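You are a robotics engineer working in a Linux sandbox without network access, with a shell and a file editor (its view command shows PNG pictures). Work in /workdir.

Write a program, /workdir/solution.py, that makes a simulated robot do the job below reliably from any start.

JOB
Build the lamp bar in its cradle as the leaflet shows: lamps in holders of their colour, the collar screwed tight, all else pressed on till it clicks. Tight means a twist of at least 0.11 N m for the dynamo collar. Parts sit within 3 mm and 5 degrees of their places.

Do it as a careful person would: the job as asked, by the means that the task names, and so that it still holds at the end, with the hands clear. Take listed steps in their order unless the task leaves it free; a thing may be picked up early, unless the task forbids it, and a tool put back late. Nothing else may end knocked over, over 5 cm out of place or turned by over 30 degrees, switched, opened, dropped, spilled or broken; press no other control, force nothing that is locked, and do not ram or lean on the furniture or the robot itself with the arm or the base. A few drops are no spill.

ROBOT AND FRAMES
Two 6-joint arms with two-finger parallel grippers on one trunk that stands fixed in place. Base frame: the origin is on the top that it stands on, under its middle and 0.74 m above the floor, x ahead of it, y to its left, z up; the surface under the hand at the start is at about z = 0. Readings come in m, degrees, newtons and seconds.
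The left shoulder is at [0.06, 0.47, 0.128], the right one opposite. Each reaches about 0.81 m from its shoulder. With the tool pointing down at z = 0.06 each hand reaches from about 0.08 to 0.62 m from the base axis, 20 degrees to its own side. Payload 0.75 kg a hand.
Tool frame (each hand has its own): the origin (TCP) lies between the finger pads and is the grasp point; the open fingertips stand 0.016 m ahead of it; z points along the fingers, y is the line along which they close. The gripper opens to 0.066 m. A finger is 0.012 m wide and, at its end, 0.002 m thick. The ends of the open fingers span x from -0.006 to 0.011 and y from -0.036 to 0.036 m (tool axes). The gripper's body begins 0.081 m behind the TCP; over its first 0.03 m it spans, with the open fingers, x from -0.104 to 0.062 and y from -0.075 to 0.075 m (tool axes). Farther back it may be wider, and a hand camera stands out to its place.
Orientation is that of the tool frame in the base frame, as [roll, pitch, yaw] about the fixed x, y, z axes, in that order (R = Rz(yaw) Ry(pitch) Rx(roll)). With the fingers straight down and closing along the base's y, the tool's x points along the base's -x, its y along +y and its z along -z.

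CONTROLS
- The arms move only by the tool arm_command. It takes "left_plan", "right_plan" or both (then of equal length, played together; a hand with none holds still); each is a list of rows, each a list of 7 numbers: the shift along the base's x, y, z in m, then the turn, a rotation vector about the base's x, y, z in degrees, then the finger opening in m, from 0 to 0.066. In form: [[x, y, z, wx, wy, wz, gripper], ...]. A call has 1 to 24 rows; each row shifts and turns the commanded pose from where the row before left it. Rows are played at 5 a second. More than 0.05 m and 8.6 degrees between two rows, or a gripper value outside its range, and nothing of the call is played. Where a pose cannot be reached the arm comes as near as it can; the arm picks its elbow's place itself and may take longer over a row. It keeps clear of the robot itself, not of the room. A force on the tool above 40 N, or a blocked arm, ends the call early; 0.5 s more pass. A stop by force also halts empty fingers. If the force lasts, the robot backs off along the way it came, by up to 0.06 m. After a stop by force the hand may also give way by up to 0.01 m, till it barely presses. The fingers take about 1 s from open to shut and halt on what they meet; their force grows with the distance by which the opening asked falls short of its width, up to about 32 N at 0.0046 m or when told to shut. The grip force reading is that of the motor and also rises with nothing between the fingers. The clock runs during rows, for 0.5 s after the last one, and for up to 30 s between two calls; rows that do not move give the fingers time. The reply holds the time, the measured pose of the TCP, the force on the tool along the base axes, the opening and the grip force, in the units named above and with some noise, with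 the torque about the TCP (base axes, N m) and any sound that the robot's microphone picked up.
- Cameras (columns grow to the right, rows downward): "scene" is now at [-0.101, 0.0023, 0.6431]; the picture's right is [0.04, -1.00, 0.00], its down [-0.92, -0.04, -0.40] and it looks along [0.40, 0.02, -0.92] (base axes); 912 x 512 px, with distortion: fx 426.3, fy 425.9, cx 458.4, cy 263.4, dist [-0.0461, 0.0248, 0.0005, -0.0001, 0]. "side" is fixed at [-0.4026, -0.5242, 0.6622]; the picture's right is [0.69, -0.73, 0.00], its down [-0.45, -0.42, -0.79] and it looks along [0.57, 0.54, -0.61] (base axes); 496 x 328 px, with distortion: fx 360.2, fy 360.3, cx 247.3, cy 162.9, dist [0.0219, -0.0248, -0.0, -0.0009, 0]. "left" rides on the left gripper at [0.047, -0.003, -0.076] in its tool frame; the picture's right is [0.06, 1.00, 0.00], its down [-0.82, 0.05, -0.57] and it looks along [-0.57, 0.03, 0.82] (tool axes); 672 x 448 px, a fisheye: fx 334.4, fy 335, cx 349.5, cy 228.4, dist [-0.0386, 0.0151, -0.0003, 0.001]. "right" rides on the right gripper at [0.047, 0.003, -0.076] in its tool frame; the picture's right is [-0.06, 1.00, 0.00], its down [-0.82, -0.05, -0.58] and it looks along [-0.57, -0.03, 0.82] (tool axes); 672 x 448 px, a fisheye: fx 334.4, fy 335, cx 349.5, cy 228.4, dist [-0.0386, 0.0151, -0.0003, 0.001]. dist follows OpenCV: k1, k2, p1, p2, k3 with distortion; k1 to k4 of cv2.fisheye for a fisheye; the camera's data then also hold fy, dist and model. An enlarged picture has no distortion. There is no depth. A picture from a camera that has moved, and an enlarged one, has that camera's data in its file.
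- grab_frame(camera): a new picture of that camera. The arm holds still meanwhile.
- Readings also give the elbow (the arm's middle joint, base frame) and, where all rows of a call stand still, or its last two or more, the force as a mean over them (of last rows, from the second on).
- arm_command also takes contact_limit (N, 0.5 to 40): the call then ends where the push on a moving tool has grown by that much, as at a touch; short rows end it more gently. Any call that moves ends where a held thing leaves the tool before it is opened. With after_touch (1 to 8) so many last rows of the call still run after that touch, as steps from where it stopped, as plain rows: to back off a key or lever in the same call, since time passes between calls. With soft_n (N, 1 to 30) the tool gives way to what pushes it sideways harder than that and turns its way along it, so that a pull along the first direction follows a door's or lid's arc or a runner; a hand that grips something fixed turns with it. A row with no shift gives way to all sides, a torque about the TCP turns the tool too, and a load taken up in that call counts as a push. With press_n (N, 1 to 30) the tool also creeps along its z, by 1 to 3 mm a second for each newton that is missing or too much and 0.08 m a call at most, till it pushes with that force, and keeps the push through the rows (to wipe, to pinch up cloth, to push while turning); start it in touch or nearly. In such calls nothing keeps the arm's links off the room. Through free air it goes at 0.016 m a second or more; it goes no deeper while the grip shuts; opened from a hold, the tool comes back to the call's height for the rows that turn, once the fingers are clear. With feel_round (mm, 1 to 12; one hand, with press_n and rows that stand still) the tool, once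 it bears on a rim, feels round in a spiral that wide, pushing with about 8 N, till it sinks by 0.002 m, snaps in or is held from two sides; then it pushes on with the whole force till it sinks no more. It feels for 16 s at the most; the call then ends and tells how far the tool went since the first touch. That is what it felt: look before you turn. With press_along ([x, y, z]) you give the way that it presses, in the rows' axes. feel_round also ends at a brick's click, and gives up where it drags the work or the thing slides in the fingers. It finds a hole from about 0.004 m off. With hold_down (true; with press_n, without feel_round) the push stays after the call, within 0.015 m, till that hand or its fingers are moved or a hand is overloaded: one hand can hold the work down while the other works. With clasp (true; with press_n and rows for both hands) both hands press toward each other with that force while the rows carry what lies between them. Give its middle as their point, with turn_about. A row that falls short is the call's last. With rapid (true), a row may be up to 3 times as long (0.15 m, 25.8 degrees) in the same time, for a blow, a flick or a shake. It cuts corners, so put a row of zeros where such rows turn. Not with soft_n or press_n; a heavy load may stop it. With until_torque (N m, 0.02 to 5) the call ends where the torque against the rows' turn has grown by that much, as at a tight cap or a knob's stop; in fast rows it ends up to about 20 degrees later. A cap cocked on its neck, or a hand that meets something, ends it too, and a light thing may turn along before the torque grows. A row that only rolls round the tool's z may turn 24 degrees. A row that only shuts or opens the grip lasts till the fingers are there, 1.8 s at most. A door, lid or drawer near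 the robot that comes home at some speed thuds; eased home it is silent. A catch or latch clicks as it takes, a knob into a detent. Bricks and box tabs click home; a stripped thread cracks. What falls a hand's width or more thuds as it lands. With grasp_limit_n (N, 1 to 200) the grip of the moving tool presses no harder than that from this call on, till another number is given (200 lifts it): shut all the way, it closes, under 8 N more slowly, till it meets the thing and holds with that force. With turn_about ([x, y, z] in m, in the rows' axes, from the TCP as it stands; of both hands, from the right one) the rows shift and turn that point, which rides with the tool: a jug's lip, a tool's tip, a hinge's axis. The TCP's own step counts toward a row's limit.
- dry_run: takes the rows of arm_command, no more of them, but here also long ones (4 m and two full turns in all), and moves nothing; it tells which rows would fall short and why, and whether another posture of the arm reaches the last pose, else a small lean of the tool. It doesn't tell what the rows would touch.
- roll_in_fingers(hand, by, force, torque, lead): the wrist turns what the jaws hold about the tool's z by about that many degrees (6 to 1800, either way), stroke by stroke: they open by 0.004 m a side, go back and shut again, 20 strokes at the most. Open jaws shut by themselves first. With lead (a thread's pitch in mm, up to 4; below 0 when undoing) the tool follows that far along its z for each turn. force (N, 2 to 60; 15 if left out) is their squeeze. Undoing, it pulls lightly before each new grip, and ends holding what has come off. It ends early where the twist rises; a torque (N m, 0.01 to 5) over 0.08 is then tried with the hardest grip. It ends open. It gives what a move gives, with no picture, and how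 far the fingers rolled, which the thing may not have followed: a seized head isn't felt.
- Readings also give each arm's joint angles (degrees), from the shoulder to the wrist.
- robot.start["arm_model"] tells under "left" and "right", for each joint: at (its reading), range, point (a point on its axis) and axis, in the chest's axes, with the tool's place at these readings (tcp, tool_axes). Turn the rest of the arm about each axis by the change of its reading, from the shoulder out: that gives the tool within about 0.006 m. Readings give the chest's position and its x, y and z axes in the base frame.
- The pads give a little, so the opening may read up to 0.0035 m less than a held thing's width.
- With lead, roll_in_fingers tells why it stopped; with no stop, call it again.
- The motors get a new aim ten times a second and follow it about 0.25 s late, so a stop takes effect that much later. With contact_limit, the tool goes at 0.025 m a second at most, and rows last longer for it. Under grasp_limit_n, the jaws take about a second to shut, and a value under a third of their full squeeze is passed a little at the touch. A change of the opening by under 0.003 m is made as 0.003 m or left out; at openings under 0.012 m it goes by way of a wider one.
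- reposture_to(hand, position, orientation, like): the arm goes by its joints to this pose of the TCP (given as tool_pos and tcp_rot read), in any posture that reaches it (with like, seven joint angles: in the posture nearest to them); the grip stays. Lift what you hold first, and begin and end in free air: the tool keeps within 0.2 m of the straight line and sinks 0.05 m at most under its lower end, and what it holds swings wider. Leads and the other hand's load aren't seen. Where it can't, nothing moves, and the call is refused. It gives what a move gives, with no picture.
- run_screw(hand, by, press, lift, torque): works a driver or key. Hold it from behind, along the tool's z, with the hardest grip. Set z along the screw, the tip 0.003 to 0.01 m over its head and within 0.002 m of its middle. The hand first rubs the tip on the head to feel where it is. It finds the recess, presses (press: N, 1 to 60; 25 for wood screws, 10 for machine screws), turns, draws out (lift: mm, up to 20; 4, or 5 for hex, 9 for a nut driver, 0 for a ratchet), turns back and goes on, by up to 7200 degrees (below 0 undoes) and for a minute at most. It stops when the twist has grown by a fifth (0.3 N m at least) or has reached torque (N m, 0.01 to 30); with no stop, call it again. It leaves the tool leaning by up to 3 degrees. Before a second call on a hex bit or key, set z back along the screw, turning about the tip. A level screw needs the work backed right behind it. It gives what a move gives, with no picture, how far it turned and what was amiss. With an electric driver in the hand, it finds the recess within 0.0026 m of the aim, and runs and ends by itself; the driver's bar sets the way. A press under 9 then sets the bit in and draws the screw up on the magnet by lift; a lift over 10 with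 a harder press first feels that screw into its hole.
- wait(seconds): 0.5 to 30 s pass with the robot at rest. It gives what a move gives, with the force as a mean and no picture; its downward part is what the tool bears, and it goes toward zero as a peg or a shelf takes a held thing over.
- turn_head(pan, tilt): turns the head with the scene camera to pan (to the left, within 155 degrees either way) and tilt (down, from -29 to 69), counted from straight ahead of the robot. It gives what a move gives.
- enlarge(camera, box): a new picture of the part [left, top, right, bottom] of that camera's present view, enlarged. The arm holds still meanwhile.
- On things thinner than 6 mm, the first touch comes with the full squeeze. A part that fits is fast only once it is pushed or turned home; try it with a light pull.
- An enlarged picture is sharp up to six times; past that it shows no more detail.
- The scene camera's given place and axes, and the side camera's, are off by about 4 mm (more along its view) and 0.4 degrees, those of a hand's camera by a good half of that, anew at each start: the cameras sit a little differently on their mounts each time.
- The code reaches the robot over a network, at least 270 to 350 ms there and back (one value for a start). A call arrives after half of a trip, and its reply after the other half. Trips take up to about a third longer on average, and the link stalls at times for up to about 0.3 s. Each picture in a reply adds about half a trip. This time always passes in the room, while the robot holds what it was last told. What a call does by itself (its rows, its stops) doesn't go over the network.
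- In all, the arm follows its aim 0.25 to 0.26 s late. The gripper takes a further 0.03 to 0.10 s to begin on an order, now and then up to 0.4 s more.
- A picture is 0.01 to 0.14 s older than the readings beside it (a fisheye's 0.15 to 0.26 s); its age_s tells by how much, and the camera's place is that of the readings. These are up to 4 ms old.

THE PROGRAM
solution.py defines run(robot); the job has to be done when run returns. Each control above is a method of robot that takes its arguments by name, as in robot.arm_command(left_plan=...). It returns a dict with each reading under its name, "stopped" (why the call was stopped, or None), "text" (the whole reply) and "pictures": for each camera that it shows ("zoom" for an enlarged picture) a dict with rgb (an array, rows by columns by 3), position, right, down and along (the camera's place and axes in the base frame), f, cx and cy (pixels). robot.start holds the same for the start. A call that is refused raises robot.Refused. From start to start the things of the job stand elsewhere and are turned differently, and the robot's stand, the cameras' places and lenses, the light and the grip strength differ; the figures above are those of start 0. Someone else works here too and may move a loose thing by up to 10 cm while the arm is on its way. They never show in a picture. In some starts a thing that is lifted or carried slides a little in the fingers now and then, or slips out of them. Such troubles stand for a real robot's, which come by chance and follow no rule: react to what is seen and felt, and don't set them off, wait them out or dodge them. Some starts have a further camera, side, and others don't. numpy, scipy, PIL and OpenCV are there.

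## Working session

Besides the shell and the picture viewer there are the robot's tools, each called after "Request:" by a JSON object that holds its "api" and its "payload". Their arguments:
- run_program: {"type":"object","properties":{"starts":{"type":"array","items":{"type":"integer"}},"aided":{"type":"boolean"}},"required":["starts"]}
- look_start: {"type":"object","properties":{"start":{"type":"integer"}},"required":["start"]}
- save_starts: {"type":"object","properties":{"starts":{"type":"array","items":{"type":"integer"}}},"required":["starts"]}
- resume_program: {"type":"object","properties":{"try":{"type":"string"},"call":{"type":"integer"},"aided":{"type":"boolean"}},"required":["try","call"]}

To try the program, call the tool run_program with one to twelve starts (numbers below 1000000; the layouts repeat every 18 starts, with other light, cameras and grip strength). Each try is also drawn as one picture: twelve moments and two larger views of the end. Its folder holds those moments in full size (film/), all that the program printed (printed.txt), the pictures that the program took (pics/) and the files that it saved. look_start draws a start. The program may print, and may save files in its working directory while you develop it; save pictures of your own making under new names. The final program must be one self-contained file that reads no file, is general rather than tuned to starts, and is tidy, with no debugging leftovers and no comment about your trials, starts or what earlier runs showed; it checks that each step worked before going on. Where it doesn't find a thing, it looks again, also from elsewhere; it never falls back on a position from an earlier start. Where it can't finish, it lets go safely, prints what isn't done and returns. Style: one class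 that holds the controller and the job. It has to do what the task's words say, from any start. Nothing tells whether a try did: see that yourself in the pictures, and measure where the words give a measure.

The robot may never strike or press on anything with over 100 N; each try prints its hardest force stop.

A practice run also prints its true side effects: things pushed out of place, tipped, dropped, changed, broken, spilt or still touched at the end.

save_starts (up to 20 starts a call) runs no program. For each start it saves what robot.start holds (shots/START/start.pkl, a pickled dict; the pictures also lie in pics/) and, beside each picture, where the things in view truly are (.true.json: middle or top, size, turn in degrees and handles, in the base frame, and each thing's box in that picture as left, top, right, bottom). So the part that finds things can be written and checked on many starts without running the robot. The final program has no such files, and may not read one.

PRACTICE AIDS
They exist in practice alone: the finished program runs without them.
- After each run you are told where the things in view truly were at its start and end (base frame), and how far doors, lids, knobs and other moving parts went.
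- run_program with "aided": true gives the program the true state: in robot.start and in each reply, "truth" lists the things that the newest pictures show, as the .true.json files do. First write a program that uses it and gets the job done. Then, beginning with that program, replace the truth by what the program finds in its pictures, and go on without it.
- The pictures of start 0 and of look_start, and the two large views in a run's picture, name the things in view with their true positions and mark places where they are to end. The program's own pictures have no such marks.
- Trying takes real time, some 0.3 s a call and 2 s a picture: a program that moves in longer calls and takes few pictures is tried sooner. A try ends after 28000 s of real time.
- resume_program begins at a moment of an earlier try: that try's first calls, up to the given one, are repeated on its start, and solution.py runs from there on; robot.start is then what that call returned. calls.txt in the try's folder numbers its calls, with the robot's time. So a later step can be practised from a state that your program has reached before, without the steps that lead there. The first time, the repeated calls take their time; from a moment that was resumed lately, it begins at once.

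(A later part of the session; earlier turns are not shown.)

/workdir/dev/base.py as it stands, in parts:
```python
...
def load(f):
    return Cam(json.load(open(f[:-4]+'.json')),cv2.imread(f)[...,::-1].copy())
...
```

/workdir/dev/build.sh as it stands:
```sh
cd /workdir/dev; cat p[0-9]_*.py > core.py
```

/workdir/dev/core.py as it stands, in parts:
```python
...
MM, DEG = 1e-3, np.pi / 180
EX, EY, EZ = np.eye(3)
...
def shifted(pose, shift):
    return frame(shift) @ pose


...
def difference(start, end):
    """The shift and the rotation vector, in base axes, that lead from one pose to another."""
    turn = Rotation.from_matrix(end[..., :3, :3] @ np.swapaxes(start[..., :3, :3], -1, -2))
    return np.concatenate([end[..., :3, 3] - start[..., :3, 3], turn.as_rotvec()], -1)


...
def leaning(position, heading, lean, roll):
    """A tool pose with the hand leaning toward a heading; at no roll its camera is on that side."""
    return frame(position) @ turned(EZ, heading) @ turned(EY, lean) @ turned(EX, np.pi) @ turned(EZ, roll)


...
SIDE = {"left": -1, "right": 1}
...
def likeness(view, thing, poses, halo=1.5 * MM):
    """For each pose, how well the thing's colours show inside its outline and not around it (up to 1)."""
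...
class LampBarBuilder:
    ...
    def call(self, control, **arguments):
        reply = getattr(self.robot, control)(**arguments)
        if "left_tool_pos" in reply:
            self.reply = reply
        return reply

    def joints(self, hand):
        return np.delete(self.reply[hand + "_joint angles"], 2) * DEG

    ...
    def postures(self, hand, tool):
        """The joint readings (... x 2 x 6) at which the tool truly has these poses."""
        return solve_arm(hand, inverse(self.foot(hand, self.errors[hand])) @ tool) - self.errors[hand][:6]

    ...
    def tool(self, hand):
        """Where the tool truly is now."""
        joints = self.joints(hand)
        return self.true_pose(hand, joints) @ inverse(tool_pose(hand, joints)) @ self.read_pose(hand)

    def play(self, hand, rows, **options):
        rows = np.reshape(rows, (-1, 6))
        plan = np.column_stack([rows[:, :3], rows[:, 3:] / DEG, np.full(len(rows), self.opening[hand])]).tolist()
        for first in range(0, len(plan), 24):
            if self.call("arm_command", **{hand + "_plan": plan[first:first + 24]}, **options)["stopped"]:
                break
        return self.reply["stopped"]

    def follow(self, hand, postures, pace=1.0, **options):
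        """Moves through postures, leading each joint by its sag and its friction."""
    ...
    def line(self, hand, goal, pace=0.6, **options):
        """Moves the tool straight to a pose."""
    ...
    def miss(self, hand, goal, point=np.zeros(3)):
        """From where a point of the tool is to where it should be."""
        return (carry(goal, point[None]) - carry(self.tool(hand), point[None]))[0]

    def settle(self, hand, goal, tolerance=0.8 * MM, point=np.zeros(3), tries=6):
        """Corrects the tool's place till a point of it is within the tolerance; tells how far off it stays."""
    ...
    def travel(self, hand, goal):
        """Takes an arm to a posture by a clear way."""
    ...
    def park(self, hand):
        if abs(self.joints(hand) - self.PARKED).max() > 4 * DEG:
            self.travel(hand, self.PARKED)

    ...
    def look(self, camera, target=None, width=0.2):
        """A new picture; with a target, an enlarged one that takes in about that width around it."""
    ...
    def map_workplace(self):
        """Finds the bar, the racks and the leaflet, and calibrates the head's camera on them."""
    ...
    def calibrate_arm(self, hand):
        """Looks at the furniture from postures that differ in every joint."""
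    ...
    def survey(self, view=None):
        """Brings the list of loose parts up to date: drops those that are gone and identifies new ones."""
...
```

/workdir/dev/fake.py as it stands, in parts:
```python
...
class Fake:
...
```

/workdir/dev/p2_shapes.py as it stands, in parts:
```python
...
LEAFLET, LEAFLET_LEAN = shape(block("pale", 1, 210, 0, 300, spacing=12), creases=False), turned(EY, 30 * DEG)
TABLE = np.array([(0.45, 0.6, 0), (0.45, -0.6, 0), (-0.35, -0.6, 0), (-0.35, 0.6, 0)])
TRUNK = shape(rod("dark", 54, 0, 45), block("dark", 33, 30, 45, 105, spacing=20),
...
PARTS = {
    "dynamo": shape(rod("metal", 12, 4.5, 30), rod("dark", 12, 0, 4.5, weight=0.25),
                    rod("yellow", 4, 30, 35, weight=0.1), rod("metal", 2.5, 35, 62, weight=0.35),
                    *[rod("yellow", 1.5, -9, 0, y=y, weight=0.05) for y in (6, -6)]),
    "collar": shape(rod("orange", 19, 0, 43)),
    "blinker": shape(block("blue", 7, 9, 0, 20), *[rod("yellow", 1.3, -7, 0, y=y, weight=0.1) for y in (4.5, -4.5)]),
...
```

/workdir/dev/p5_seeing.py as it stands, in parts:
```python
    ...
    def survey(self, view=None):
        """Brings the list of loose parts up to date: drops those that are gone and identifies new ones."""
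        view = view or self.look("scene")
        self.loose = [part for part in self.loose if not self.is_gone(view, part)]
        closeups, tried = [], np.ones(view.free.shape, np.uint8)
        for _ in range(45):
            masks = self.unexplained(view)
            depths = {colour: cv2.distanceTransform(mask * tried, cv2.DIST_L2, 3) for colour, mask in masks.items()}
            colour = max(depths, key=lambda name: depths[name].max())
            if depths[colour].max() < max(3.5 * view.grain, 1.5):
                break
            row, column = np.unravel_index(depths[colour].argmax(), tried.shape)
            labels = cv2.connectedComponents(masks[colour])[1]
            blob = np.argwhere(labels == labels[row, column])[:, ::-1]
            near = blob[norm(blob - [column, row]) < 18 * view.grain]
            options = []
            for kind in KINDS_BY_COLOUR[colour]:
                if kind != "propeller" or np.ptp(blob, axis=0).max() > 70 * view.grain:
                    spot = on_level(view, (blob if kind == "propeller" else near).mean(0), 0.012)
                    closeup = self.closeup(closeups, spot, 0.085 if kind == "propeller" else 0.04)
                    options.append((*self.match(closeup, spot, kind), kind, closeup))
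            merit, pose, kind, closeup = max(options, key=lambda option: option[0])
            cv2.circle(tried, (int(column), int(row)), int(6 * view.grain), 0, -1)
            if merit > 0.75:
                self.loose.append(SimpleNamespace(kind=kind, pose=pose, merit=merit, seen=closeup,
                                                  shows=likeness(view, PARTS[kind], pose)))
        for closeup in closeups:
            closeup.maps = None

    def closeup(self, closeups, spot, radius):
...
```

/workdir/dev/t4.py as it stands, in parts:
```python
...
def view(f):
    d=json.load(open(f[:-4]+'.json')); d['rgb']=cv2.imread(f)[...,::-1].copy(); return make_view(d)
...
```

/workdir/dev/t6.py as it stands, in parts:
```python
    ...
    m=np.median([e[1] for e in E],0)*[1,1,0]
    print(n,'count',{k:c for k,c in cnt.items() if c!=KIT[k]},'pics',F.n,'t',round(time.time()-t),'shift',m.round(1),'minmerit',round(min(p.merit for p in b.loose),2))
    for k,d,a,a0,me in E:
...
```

View /tmp/a.png

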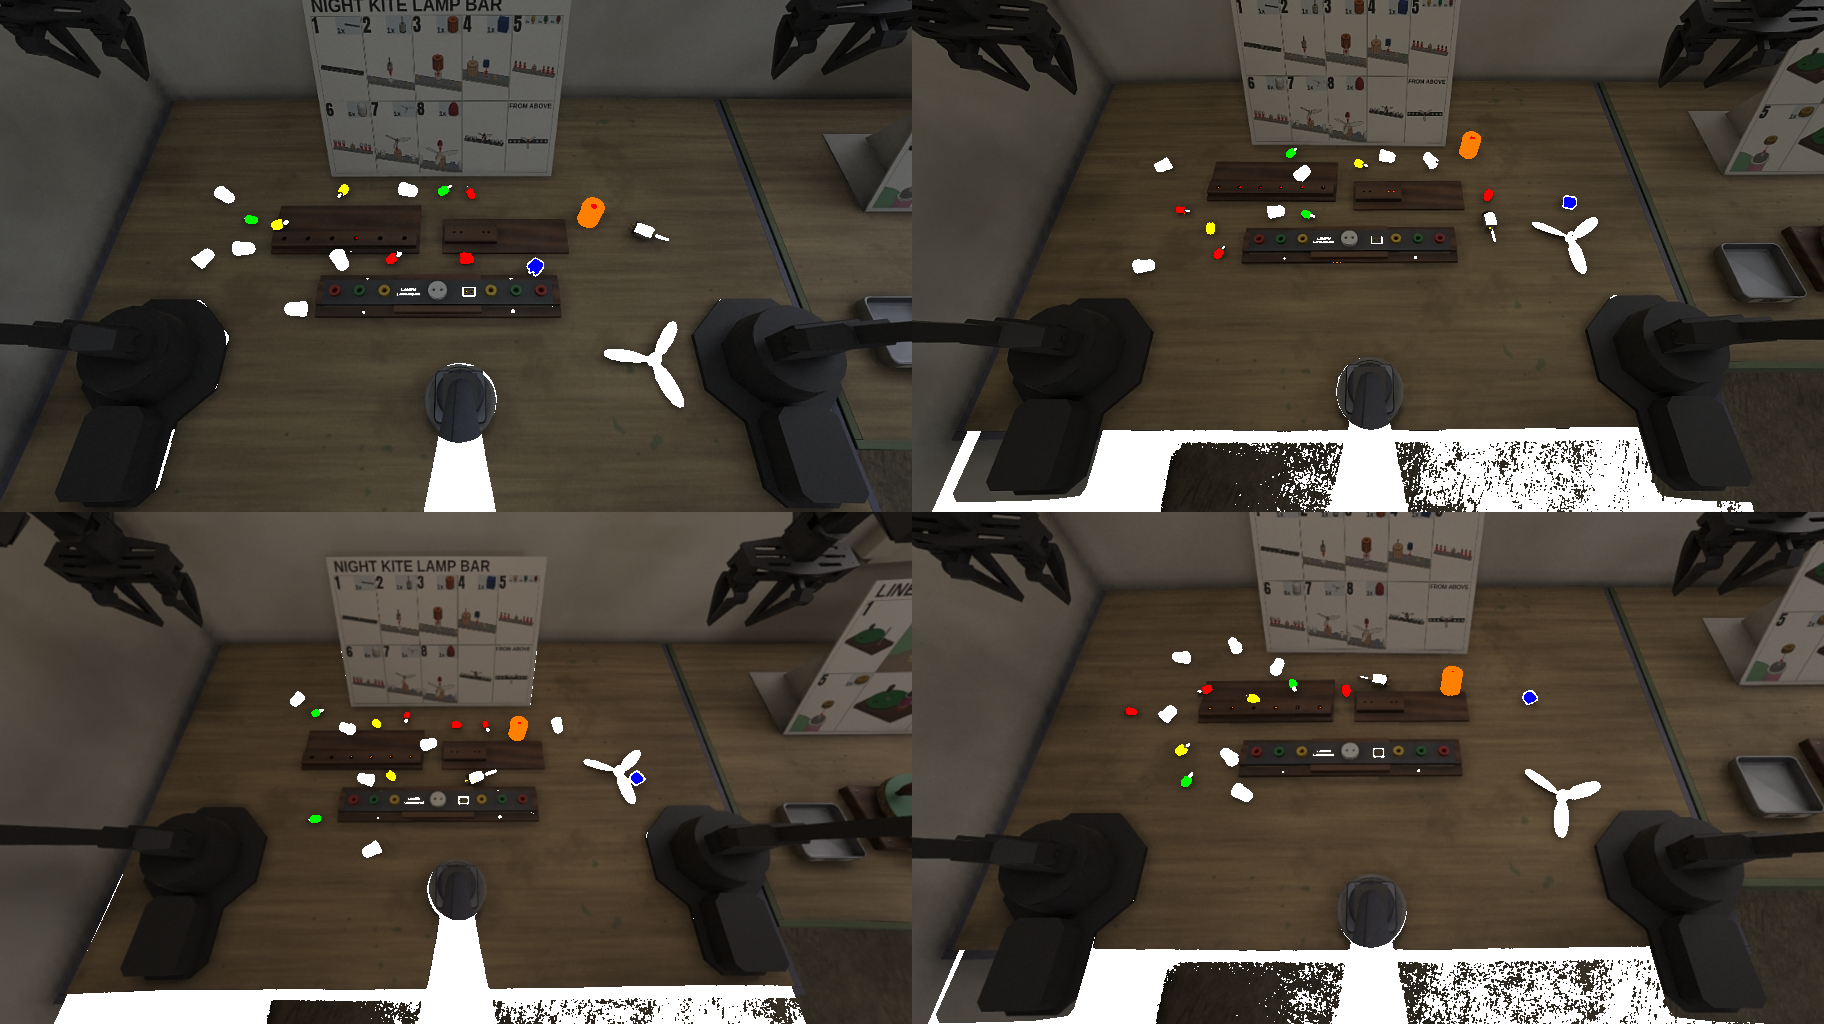

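```bash
kill -- -$(cat /tmp/bash_jobs.1000/ea8b1ae22b59/pid); cat /tmp/o1 /tmp/o2; cd /workdir/dev; export OMP_NUM_THREADS=1 OPENBLAS_NUM_THREADS=1; cat > t7.py <<'E'
from fake import *
import sys
b=LampBarBuilder(F:=Fake(int(sys.argv[1]))); b.map_workplace()
m=b.match
def match(v,s,k):
    t=time.time(); r=m(v,s,k); print(k,s.round(3),round(r[0],2),F.n,round(time.time()-t,1),flush=True); return r
b.match=match; b.survey()
E
timeout 60 python t7.py 9
```

```text
collar [ 0.436 -0.159  0.012] 1.24 5 0.2
lens [ 0.155 -0.32   0.012] 0.84 6 0.3
dynamo [ 0.155 -0.32   0.012] 0.77 6 0.3
propeller [ 0.181 -0.33   0.012] 1.02 7 0.1
lens [0.263 0.254 0.012] 1.08 8 0.4
dynamo [0.263 0.254 0.012] 0.68 8 0.4
lens [0.196 0.228 0.012] 1.09 9 0.3
dynamo [0.196 0.228 0.012] 0.71 9 0.5
lens [0.363 0.39  0.012] 1.01 10 0.3
dynamo [0.363 0.39  0.012] 0.66 10 0.4
lens [0.504 0.393 0.012] 1.03 11 0.3
dynamo [0.504 0.393 0.012] 0.67 11 0.4
lens [0.474 0.192 0.012] 1.07 12 0.5
dynamo [0.474 0.192 0.012] 0.68 12 0.5
lens [0.534 0.288 0.012] 1.02 12 0.3
dynamo [0.534 0.288 0.012] 0.72 12 0.4
lens [-0.063 -0.29   0.012] 0.51 13 0.2
dynamo [-0.063 -0.29   0.012] 0.53 13 0.2
propeller [-0.064 -0.247  0.012] 0.51 14 0.1
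lens [-0.063 -0.304  0.012] 0.53 14 0.3
dynamo [-0.063 -0.304  0.012] 0.52 14 0.3
propeller [-0.064 -0.247  0.012] 0.51 15 0.1
lens [-0.064 -0.317  0.012] 0.52 15 0.3
dynamo [-0.064 -0.317  0.012] 0.51 15 0.3
propeller [-0.064 -0.247  0.012] 0.51 16 0.1
lens [-0.064 -0.33   0.012] 0.53 16 0.3
dynamo [-0.064 -0.33   0.012] 0.51 16 0.3
propeller [-0.064 -0.247  0.012] 0.51 17 0.1
lens [-0.064 -0.343  0.012] 0.52 17 0.3
dynamo [-0.064 -0.343  0.012] 0.51 17 0.3
propeller [-0.064 -0.247  0.012] 0.51 18 0.1
lens [-0.064 -0.356  0.012] 0.51 18 0.3
dynamo [-0.064 -0.356  0.012] 0.52 18 0.4
propeller [-0.064 -0.247  0.012] 0.51 19 0.1
lens [-0.063 -0.37   0.012] 0.49 20 0.3
dynamo [-0.063 -0.37   0.012] 0.51 20 0.4
propeller [-0.064 -0.247  0.012] 0.51 21 0.1
lens [-0.064 -0.383  0.012] 0.5 21 0.3
dynamo [-0.064 -0.383  0.012] 0.52 21 0.4
propeller [-0.064 -0.247  0.012] 0.51 22 0.1
lens [-0.064 -0.394  0.012] 0.5 22 0.3
dynamo [-0.064 -0.394  0.012] 0.52 22 0.4
propeller [-0.064 -0.247  0.012] 0.51 23 0.1
lens [-0.064 -0.172  0.012] 0.52 23 0.3
dynamo [-0.064 -0.172  0.012] 0.54 23 0.4
propeller [-0.064 -0.247  0.012] 0.51 24 0.1
lens [-0.064 -0.208  0.012] 0.53 24 0.3
dynamo [-0.064 -0.208  0.012] 0.51 24 0.4
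propeller [-0.064 -0.247  0.012] 0.51 25 0.1
lens [-0.064 -0.221  0.012] 0.53 25 0.3
dynamo [-0.064 -0.221  0.012] 0.5 25 0.4
propeller [-0.064 -0.247  0.012] 0.51 26 0.1
lens [-0.064 -0.234  0.012] 0.53 26 0.3
dynamo [-0.064 -0.234  0.012] 0.49 26 0.4
propeller [-0.064 -0.247  0.012] 0.51 27 0.1
lens [-0.064 -0.248  0.012] 0.53 27 0.3
dynamo [-0.064 -0.248  0.012] 0.51 27 0.4
propeller [-0.064 -0.247  0.012] 0.51 28 0.1
lens [-0.064 -0.261  0.012] 0.52 28 0.3
dynamo [-0.064 -0.261  0.012] 0.51 28 0.4
propeller [-0.064 -0.247  0.012] 0.51 29 0.1
lens [-0.064 -0.274  0.012] 0.52 29 0.3
dynamo [-0.064 -0.274  0.012] 0.51 29 0.4
propeller [-0.064 -0.247  0.012] 0.51 30 0.1
lens [-0.066  0.394  0.012] 0.51 31 0.3
dynamo [-0.066  0.394  0.012] 0.56 31 0.4
propeller [-0.066  0.25   0.012] 0.49 32 0.1
lens [-0.066  0.383  0.012] 0.51 32 0.3
dynamo [-0.066  0.383  0.012] 0.51 32 0.4
propeller [-0.066  0.25   0.012] 0.49 33 0.1
lens [-0.066  0.37   0.012] 0.5 33 0.3
dynamo [-0.066  0.37   0.012] 0.51 33 0.4
propeller [-0.066  0.25   0.012] 0.49 34 0.1
lens [-0.066  0.357  0.012] 0.52 34 0.3
dynamo [-0.066  0.357  0.012] 0.5 34 0.4
propeller [-0.066  0.25   0.012] 0.49 35 0.1
lens [-0.066  0.327  0.012] 0.54 35 0.3
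dynamo [-0.066  0.327  0.012] 0.54 35 0.4
propeller [-0.066  0.25   0.012] 0.49 36 0.1
lens [-0.065  0.314  0.012] 0.55 36 0.3
dynamo [-0.065  0.314  0.012] 0.56 36 0.4
propeller [-0.066  0.25   0.012] 0.49 37 0.1
lens [-0.065  0.301  0.012] 0.5 37 0.3
dynamo [-0.065  0.301  0.012] 0.52 37 0.4
propeller [-0.066  0.25   0.012] 0.49 38 0.1
lens [-0.064 -0.12   0.012] 0.52 39 0.3
dynamo [-0.064 -0.12   0.012] 0.51 39 0.4
```

```bash
cd /workdir/dev; python - <<'E'
s=open('p2_shapes.py').read()
s=s.replace("(-0.35, -0.6, 0), (-0.35, 0.6, 0)","(-0.31, -0.6, 0), (-0.31, 0.6, 0)")
open('p2_shapes.py','w').write(s)
s=open('p5_seeing.py').read()
s=s.replace('''shows=likeness(view, PARTS[kind], pose)))
''','''shows=likeness(view, PARTS[kind], pose)))
            else:
                tried[tuple((blob if np.ptp(blob, axis=0).max() > 170 * view.grain else near).T[::-1])] = 0
''').replace("for _ in range(45)","for _ in range(32)")
open('p5_seeing.py','w').write(s)
s=open('t6.py').read().replace("round(min(p.merit for p in b.loose),2))","round(min(p.merit for p in b.loose),2),flush=True)")
open('t6.py','w').write(s)
E
sh build.sh; export OMP_NUM_THREADS=1 OPENBLAS_NUM_THREADS=1; (timeout 400 python t6.py 0 1 2 3 4 5 6 7 8 > /tmp/o1 2>&1 & timeout 400 python t6.py 9 10 11 12 13 14 15 16 17 > /tmp/o2 2>&1; wait); cat /tmp/o1 /tmp/o2; python -c "
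import cv2,numpy as np
cv2.imwrite('/tmp/a.png',np.vstack([cv2.imread('/tmp/s0.png'),cv2.imread('/tmp/s9.png')]))"
```

```text
0 count {} pics 19 t 31 shift [ 1.9 -1.   0. ] minmerit 0.84
     collar [-3.3 -0.2  0.9] 2 0 1.29
     dynamo [-2.6 -1.7  3.8] 82 90 0.84
     blinker [ 1.6 -1.   2.2] 174 103 0.88
     yellow lamp [0.6 0.8 0. ] 78 90 1.32
     red lamp [ 0.1 -0.2  0.8] 97 90 1.24
1 count {} pics 18 t 30 shift [2.  4.1 0. ] minmerit 0.95
     lens [-3.2 -1.2 -0.2] 90 90 1.06
     lens [-3.2  0.5 -0.3] 91 90 1.15
     blinker [3.1 0.  0.7] 93 90 1.05
     dynamo [ 2.5 -1.2 -0. ] 92 90 1.02
     lens [3.1 1.2 0.1] 89 90 1.0
     yellow lamp [-2.6 -0.4  0.3] 88 90 1.48
     yellow lamp [0.6 0.2 0.5] 82 90 1.22
     red lamp [-2.1 -1.6  1.2] 98 90 1.28
2 count {} pics 16 t 29 shift [0.2 1.9 0. ] minmerit 0.9
     collar [-3.1  1.9  1.2] 3 0 1.12
     dynamo [ 2.9 -0.7  0.3] 94 90 0.9
     yellow lamp [ 1.7 -2.5  0.1] 90 90 1.24
3 count {} pics 17 t 32 shift [-5.  -0.5  0. ] minmerit 0.85
     collar [-4.9  0.  -0.1] 2 0 1.16
     green lamp [-0.4 -1.4  0.5] 82 90 1.38
     red lamp [ 2.1  1.5 -1. ] 91 90 1.26
4 count {'dynamo': 0, 'lens': 7} pics 13 t 25 shift [-5.3  4.7  0. ] minmerit 0.76
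     collar [1.1 0.3 1.8] 94 0 1.07
     propeller [20.3 -1.5  0.2] 0 0 1.07
     lens [ 2.2 -0.6 -2.1] 103 104 1.1
     lens [ 4.6  0.7 -0.5] 94 90 1.04
     lens [-79.7 -97.7  -2.7] 104 104 0.76
     blinker [ 3.6 -0.2  2.9] 93 90 0.99
     green lamp [-1.5 -1.7  1.5] 100 90 1.24
     green lamp [-1.9  2.1  0.1] 91 90 1.34
     red lamp [3.4 1.3 0.1] 93 90 1.23
5 count {} pics 18 t 25 shift [-2.2 -3.4  0. ] minmerit 0.94
     collar [-4.1  0.5  3.7] 100 10 1.27
     blinker [-1.2  1.2  0.4] 77 90 1.0
     green lamp [-0.1 -0.4  0.6] 81 90 1.12
6 count {'lens': 7} pics 17 t 31 shift [-4.4  6.   0. ] minmerit 0.77
     collar [ 0.8 -0.7  0.9] 98 0 1.13
     lens [-67.9 -61.7  22.1] 90 90 0.77
7 count {} pics 15 t 26 shift [ 3.   3.9 -0. ] minmerit 0.95
     collar [ 0.2 -1.  -1.5] 91 0 1.06
     blinker [2.5 0.8 3.7] 97 90 0.95
8 count {'collar': 0} pics 19 t 40 shift [-0.4  0.6  0. ] minmerit 0.97
     blinker [ 3.7 -0.2  1.1] 81 90 1.09
     green lamp [-2.1 -2.2  0.1] 90 90 1.24
     green lamp [2.  0.5 0.7] 77 90 1.22
9 count {} pics 15 t 24 shift [-5.2  1.5  0. ] minmerit 0.88
     collar [-1.6 -0.2  0.9] 5 15 1.24
     lens [-5.  -2.   5.6] 4 90 1.02
     green lamp [-0.1  0.1  0.9] 98 90 1.36
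     green lamp [ 2.8  0.6 -0.6] 92 90 1.23
10 count {'dynamo': 0} pics 17 t 27 shift [-1.5  1.5  0. ] minmerit 0.99
     lens [ 2.5 -0.4 -0.1] 90 90 1.14
     lens [ 3.6 -0.6 -1. ] 90 90 1.02
11 count {} pics 14 t 24 shift [-5.1  5.9  0. ] minmerit 0.93
     collar [-3.9  0.7  0.8] 4 0 1.21
     lens [ 3.3  0.5 -1.1] 90 90 1.04
     propeller [17.   9.7  0.9] 7 0 1.17
     lens [-0.4  3.   0.3] 89 90 1.11
     lens [-0.9  0.7 -0.5] 97 90 1.02
12 count {} pics 18 t 35 shift [4.4 4.3 0. ] minmerit 0.95
     collar [0.5 0.1 0.9] 102 0 1.15
     blinker [ 2.2 -0.9  0.8] 94 90 1.24
     red lamp [ 3.5 -1.4  0. ] 91 90 1.04
13 count {} pics 17 t 28 shift [ 0.3 -1.7  0. ] minmerit 0.86
     collar [-6.8  3.6  1.7] 78 12 0.91
     propeller [12.1  7.8  0.8] 7 0 1.06
     blinker [-3.5  0.6  0.3] 87 90 1.0
     yellow lamp [-2.1 -0.2  1.1] 98 90 1.3
14 count {} pics 16 t 28 shift [-0.9 -1.6  0. ] minmerit 0.92
     collar [-6.7  1.7 -1.5] 91 0 1.01
     lens [ 2.8  0.7 -2.3] 106 109 1.06
     blinker [-4.3 -1.6  0.4] 89 90 1.16
     dynamo [-3.4 -0.   1.3] 87 90 0.92
     red lamp [0.1 0.5 1.3] 99 90 1.3
15 count {} pics 15 t 33 shift [-4.9 -0.9  0. ] minmerit 0.92
     collar [ 1.9 -0.6 -2.2] 96 11 1.09
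     propeller [-3.3 14.5  1. ] 8 0 0.92
     dynamo [ 1.9 -1.8  0.2] 91 90 0.92
     blinker [-1.4  6.8  3.9] 79 90 1.05
16 count {} pics 15 t 31 shift [2.6 3.8 0. ] minmerit 0.88
     collar [ 0.7 -0.4 -0.6] 94 0 1.13
     blinker [1.8 2.4 3.3] 81 90 0.88
     red lamp [-0.2 -0.2  1. ] 98 90 1.25
17 count {} pics 16 t 25 shift [-1.  -2.1  0. ] minmerit 0.95
     collar [ 1.  -1.2 -1.7] 89 0 1.14
     yellow lamp [-3.  -1.   2.1] 84 98 1.34
     red lamp [-0.4 -1.3  0.1] 78 90 1.15
```

View /tmp/a.png

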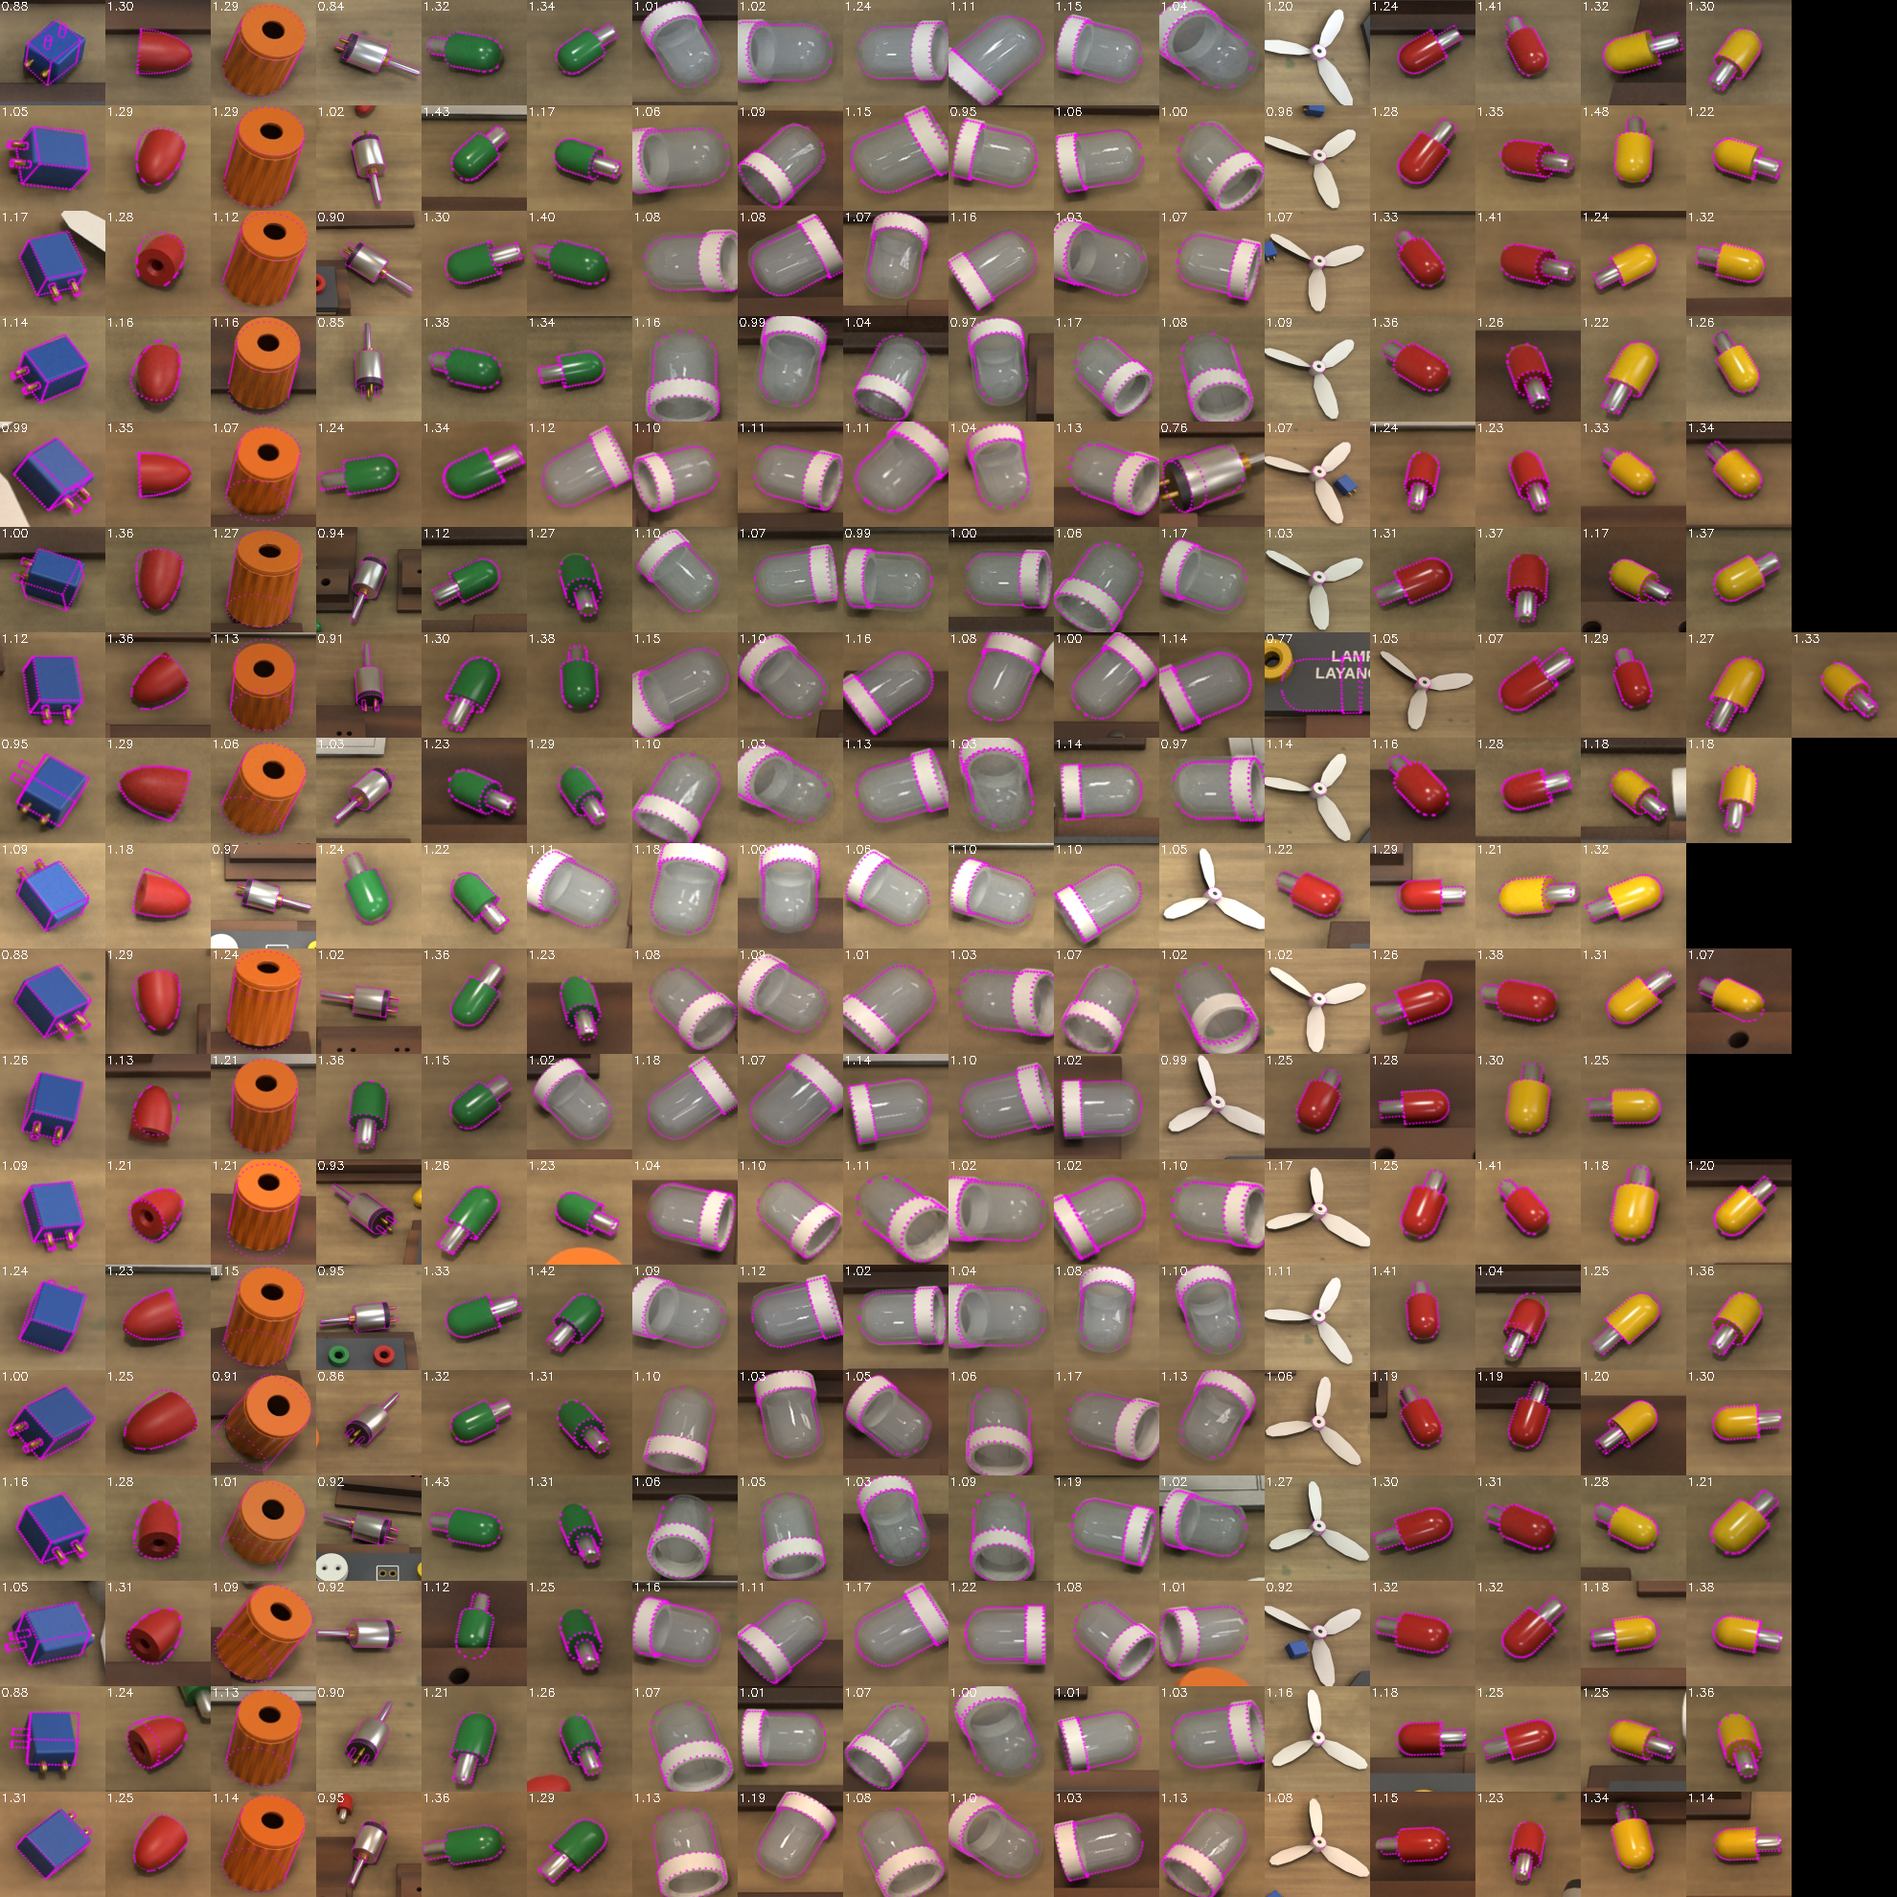

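```bash
cd /workdir
cat > dev/exp.py <<'E'
import sys,time,pickle,os
from core import *
np.set_printoptions(precision=2, suppress=True, linewidth=170)
KEYS='errors fixes scene_error table_hue furniture leaflet loose fitted held aim opening mount'.split()
def dump(b,f):
    pickle.dump({k:getattr(b,k) for k in KEYS},open(f,'wb'))
def restore(b,f):
    for k,v in pickle.load(open(f,'rb')).items(): setattr(b,k,v)
def begin(robot,f=None):
    b=LampBarBuilder(robot)
    for h in SIDE: b.follow(h,[b.PARKED])
    b.call('turn_head',pan=0,tilt=63)
    if f:
        aim=b.aim; restore(b,f); b.aim=aim; b.look('scene')
    return b
def say(b,h,tag=''):
    r=b.reply; T=b.tool(h)
    print(tag,'t',r['clock'],'p',T[:3,3]*1000,'F',r[h+'_force'],'w',r[h+'_gripper_width'],r['stopped'],flush=True)
def extra(r): return ' | '.join(l for l in r['text'].split('\n') if not l.startswith(('left_','right_','chest','head','clock')))
E
cat > solution.py <<'E'
import sys; sys.path.insert(0,'/workdir/dev')
from exp import *
def run(robot):
    t=time.time(); b=begin(robot); b.map_workplace(); b.survey(); print('survey',time.time()-t)
    f=b.locate_camera
    def loc(h):
        T=b.tool(h); ok=f(h); print(h,ok,b.joints(h)/DEG,difference(T,b.tool(h))/([MM]*3+[DEG]*3),b.reply['clock'])
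    b.locate_camera=loc
    for h in SIDE:
        b.calibrate_arm(h); print(b.errors[h]/([DEG]*6+([MM]*3+[DEG]*3)*2))
    dump(b,'state.pkl'); print('time',time.time()-t)
    B=b.furniture['bar']
    for h,s in (('left',1),('right',-1)):
        for x,y,z in ((-0.07,0.2,0),(0,0.045 if s>0 else 0.028,0.023)):
            p=(B@[x,s*y,z+0.016,1])[:3]; T=leaning(p,np.pi,0,0); b.opening[h]=0.0
            b.travel(h,b.postures(h,shifted(T,0.03*EZ))[0]); say(b,h,'hover')
            b.line(h,shifted(T,0.008*EZ)); e0=b.miss(h,shifted(T,0.008*EZ)); t0=b.reply['clock']; b.settle(h,shifted(T,0.008*EZ)); print(e0*1000,b.miss(h,shifted(T,0.008*EZ))*1000,b.reply['clock']-t0)
            b.play(h,np.zeros((5,6)),press_n=4); print('touch',(b.miss(h,T)*-1000),b.reply[h+'_force'],extra(b.reply))
            b.line(h,shifted(T,0.04*EZ))
        b.park(h)
E
```

```text
(no output)
```

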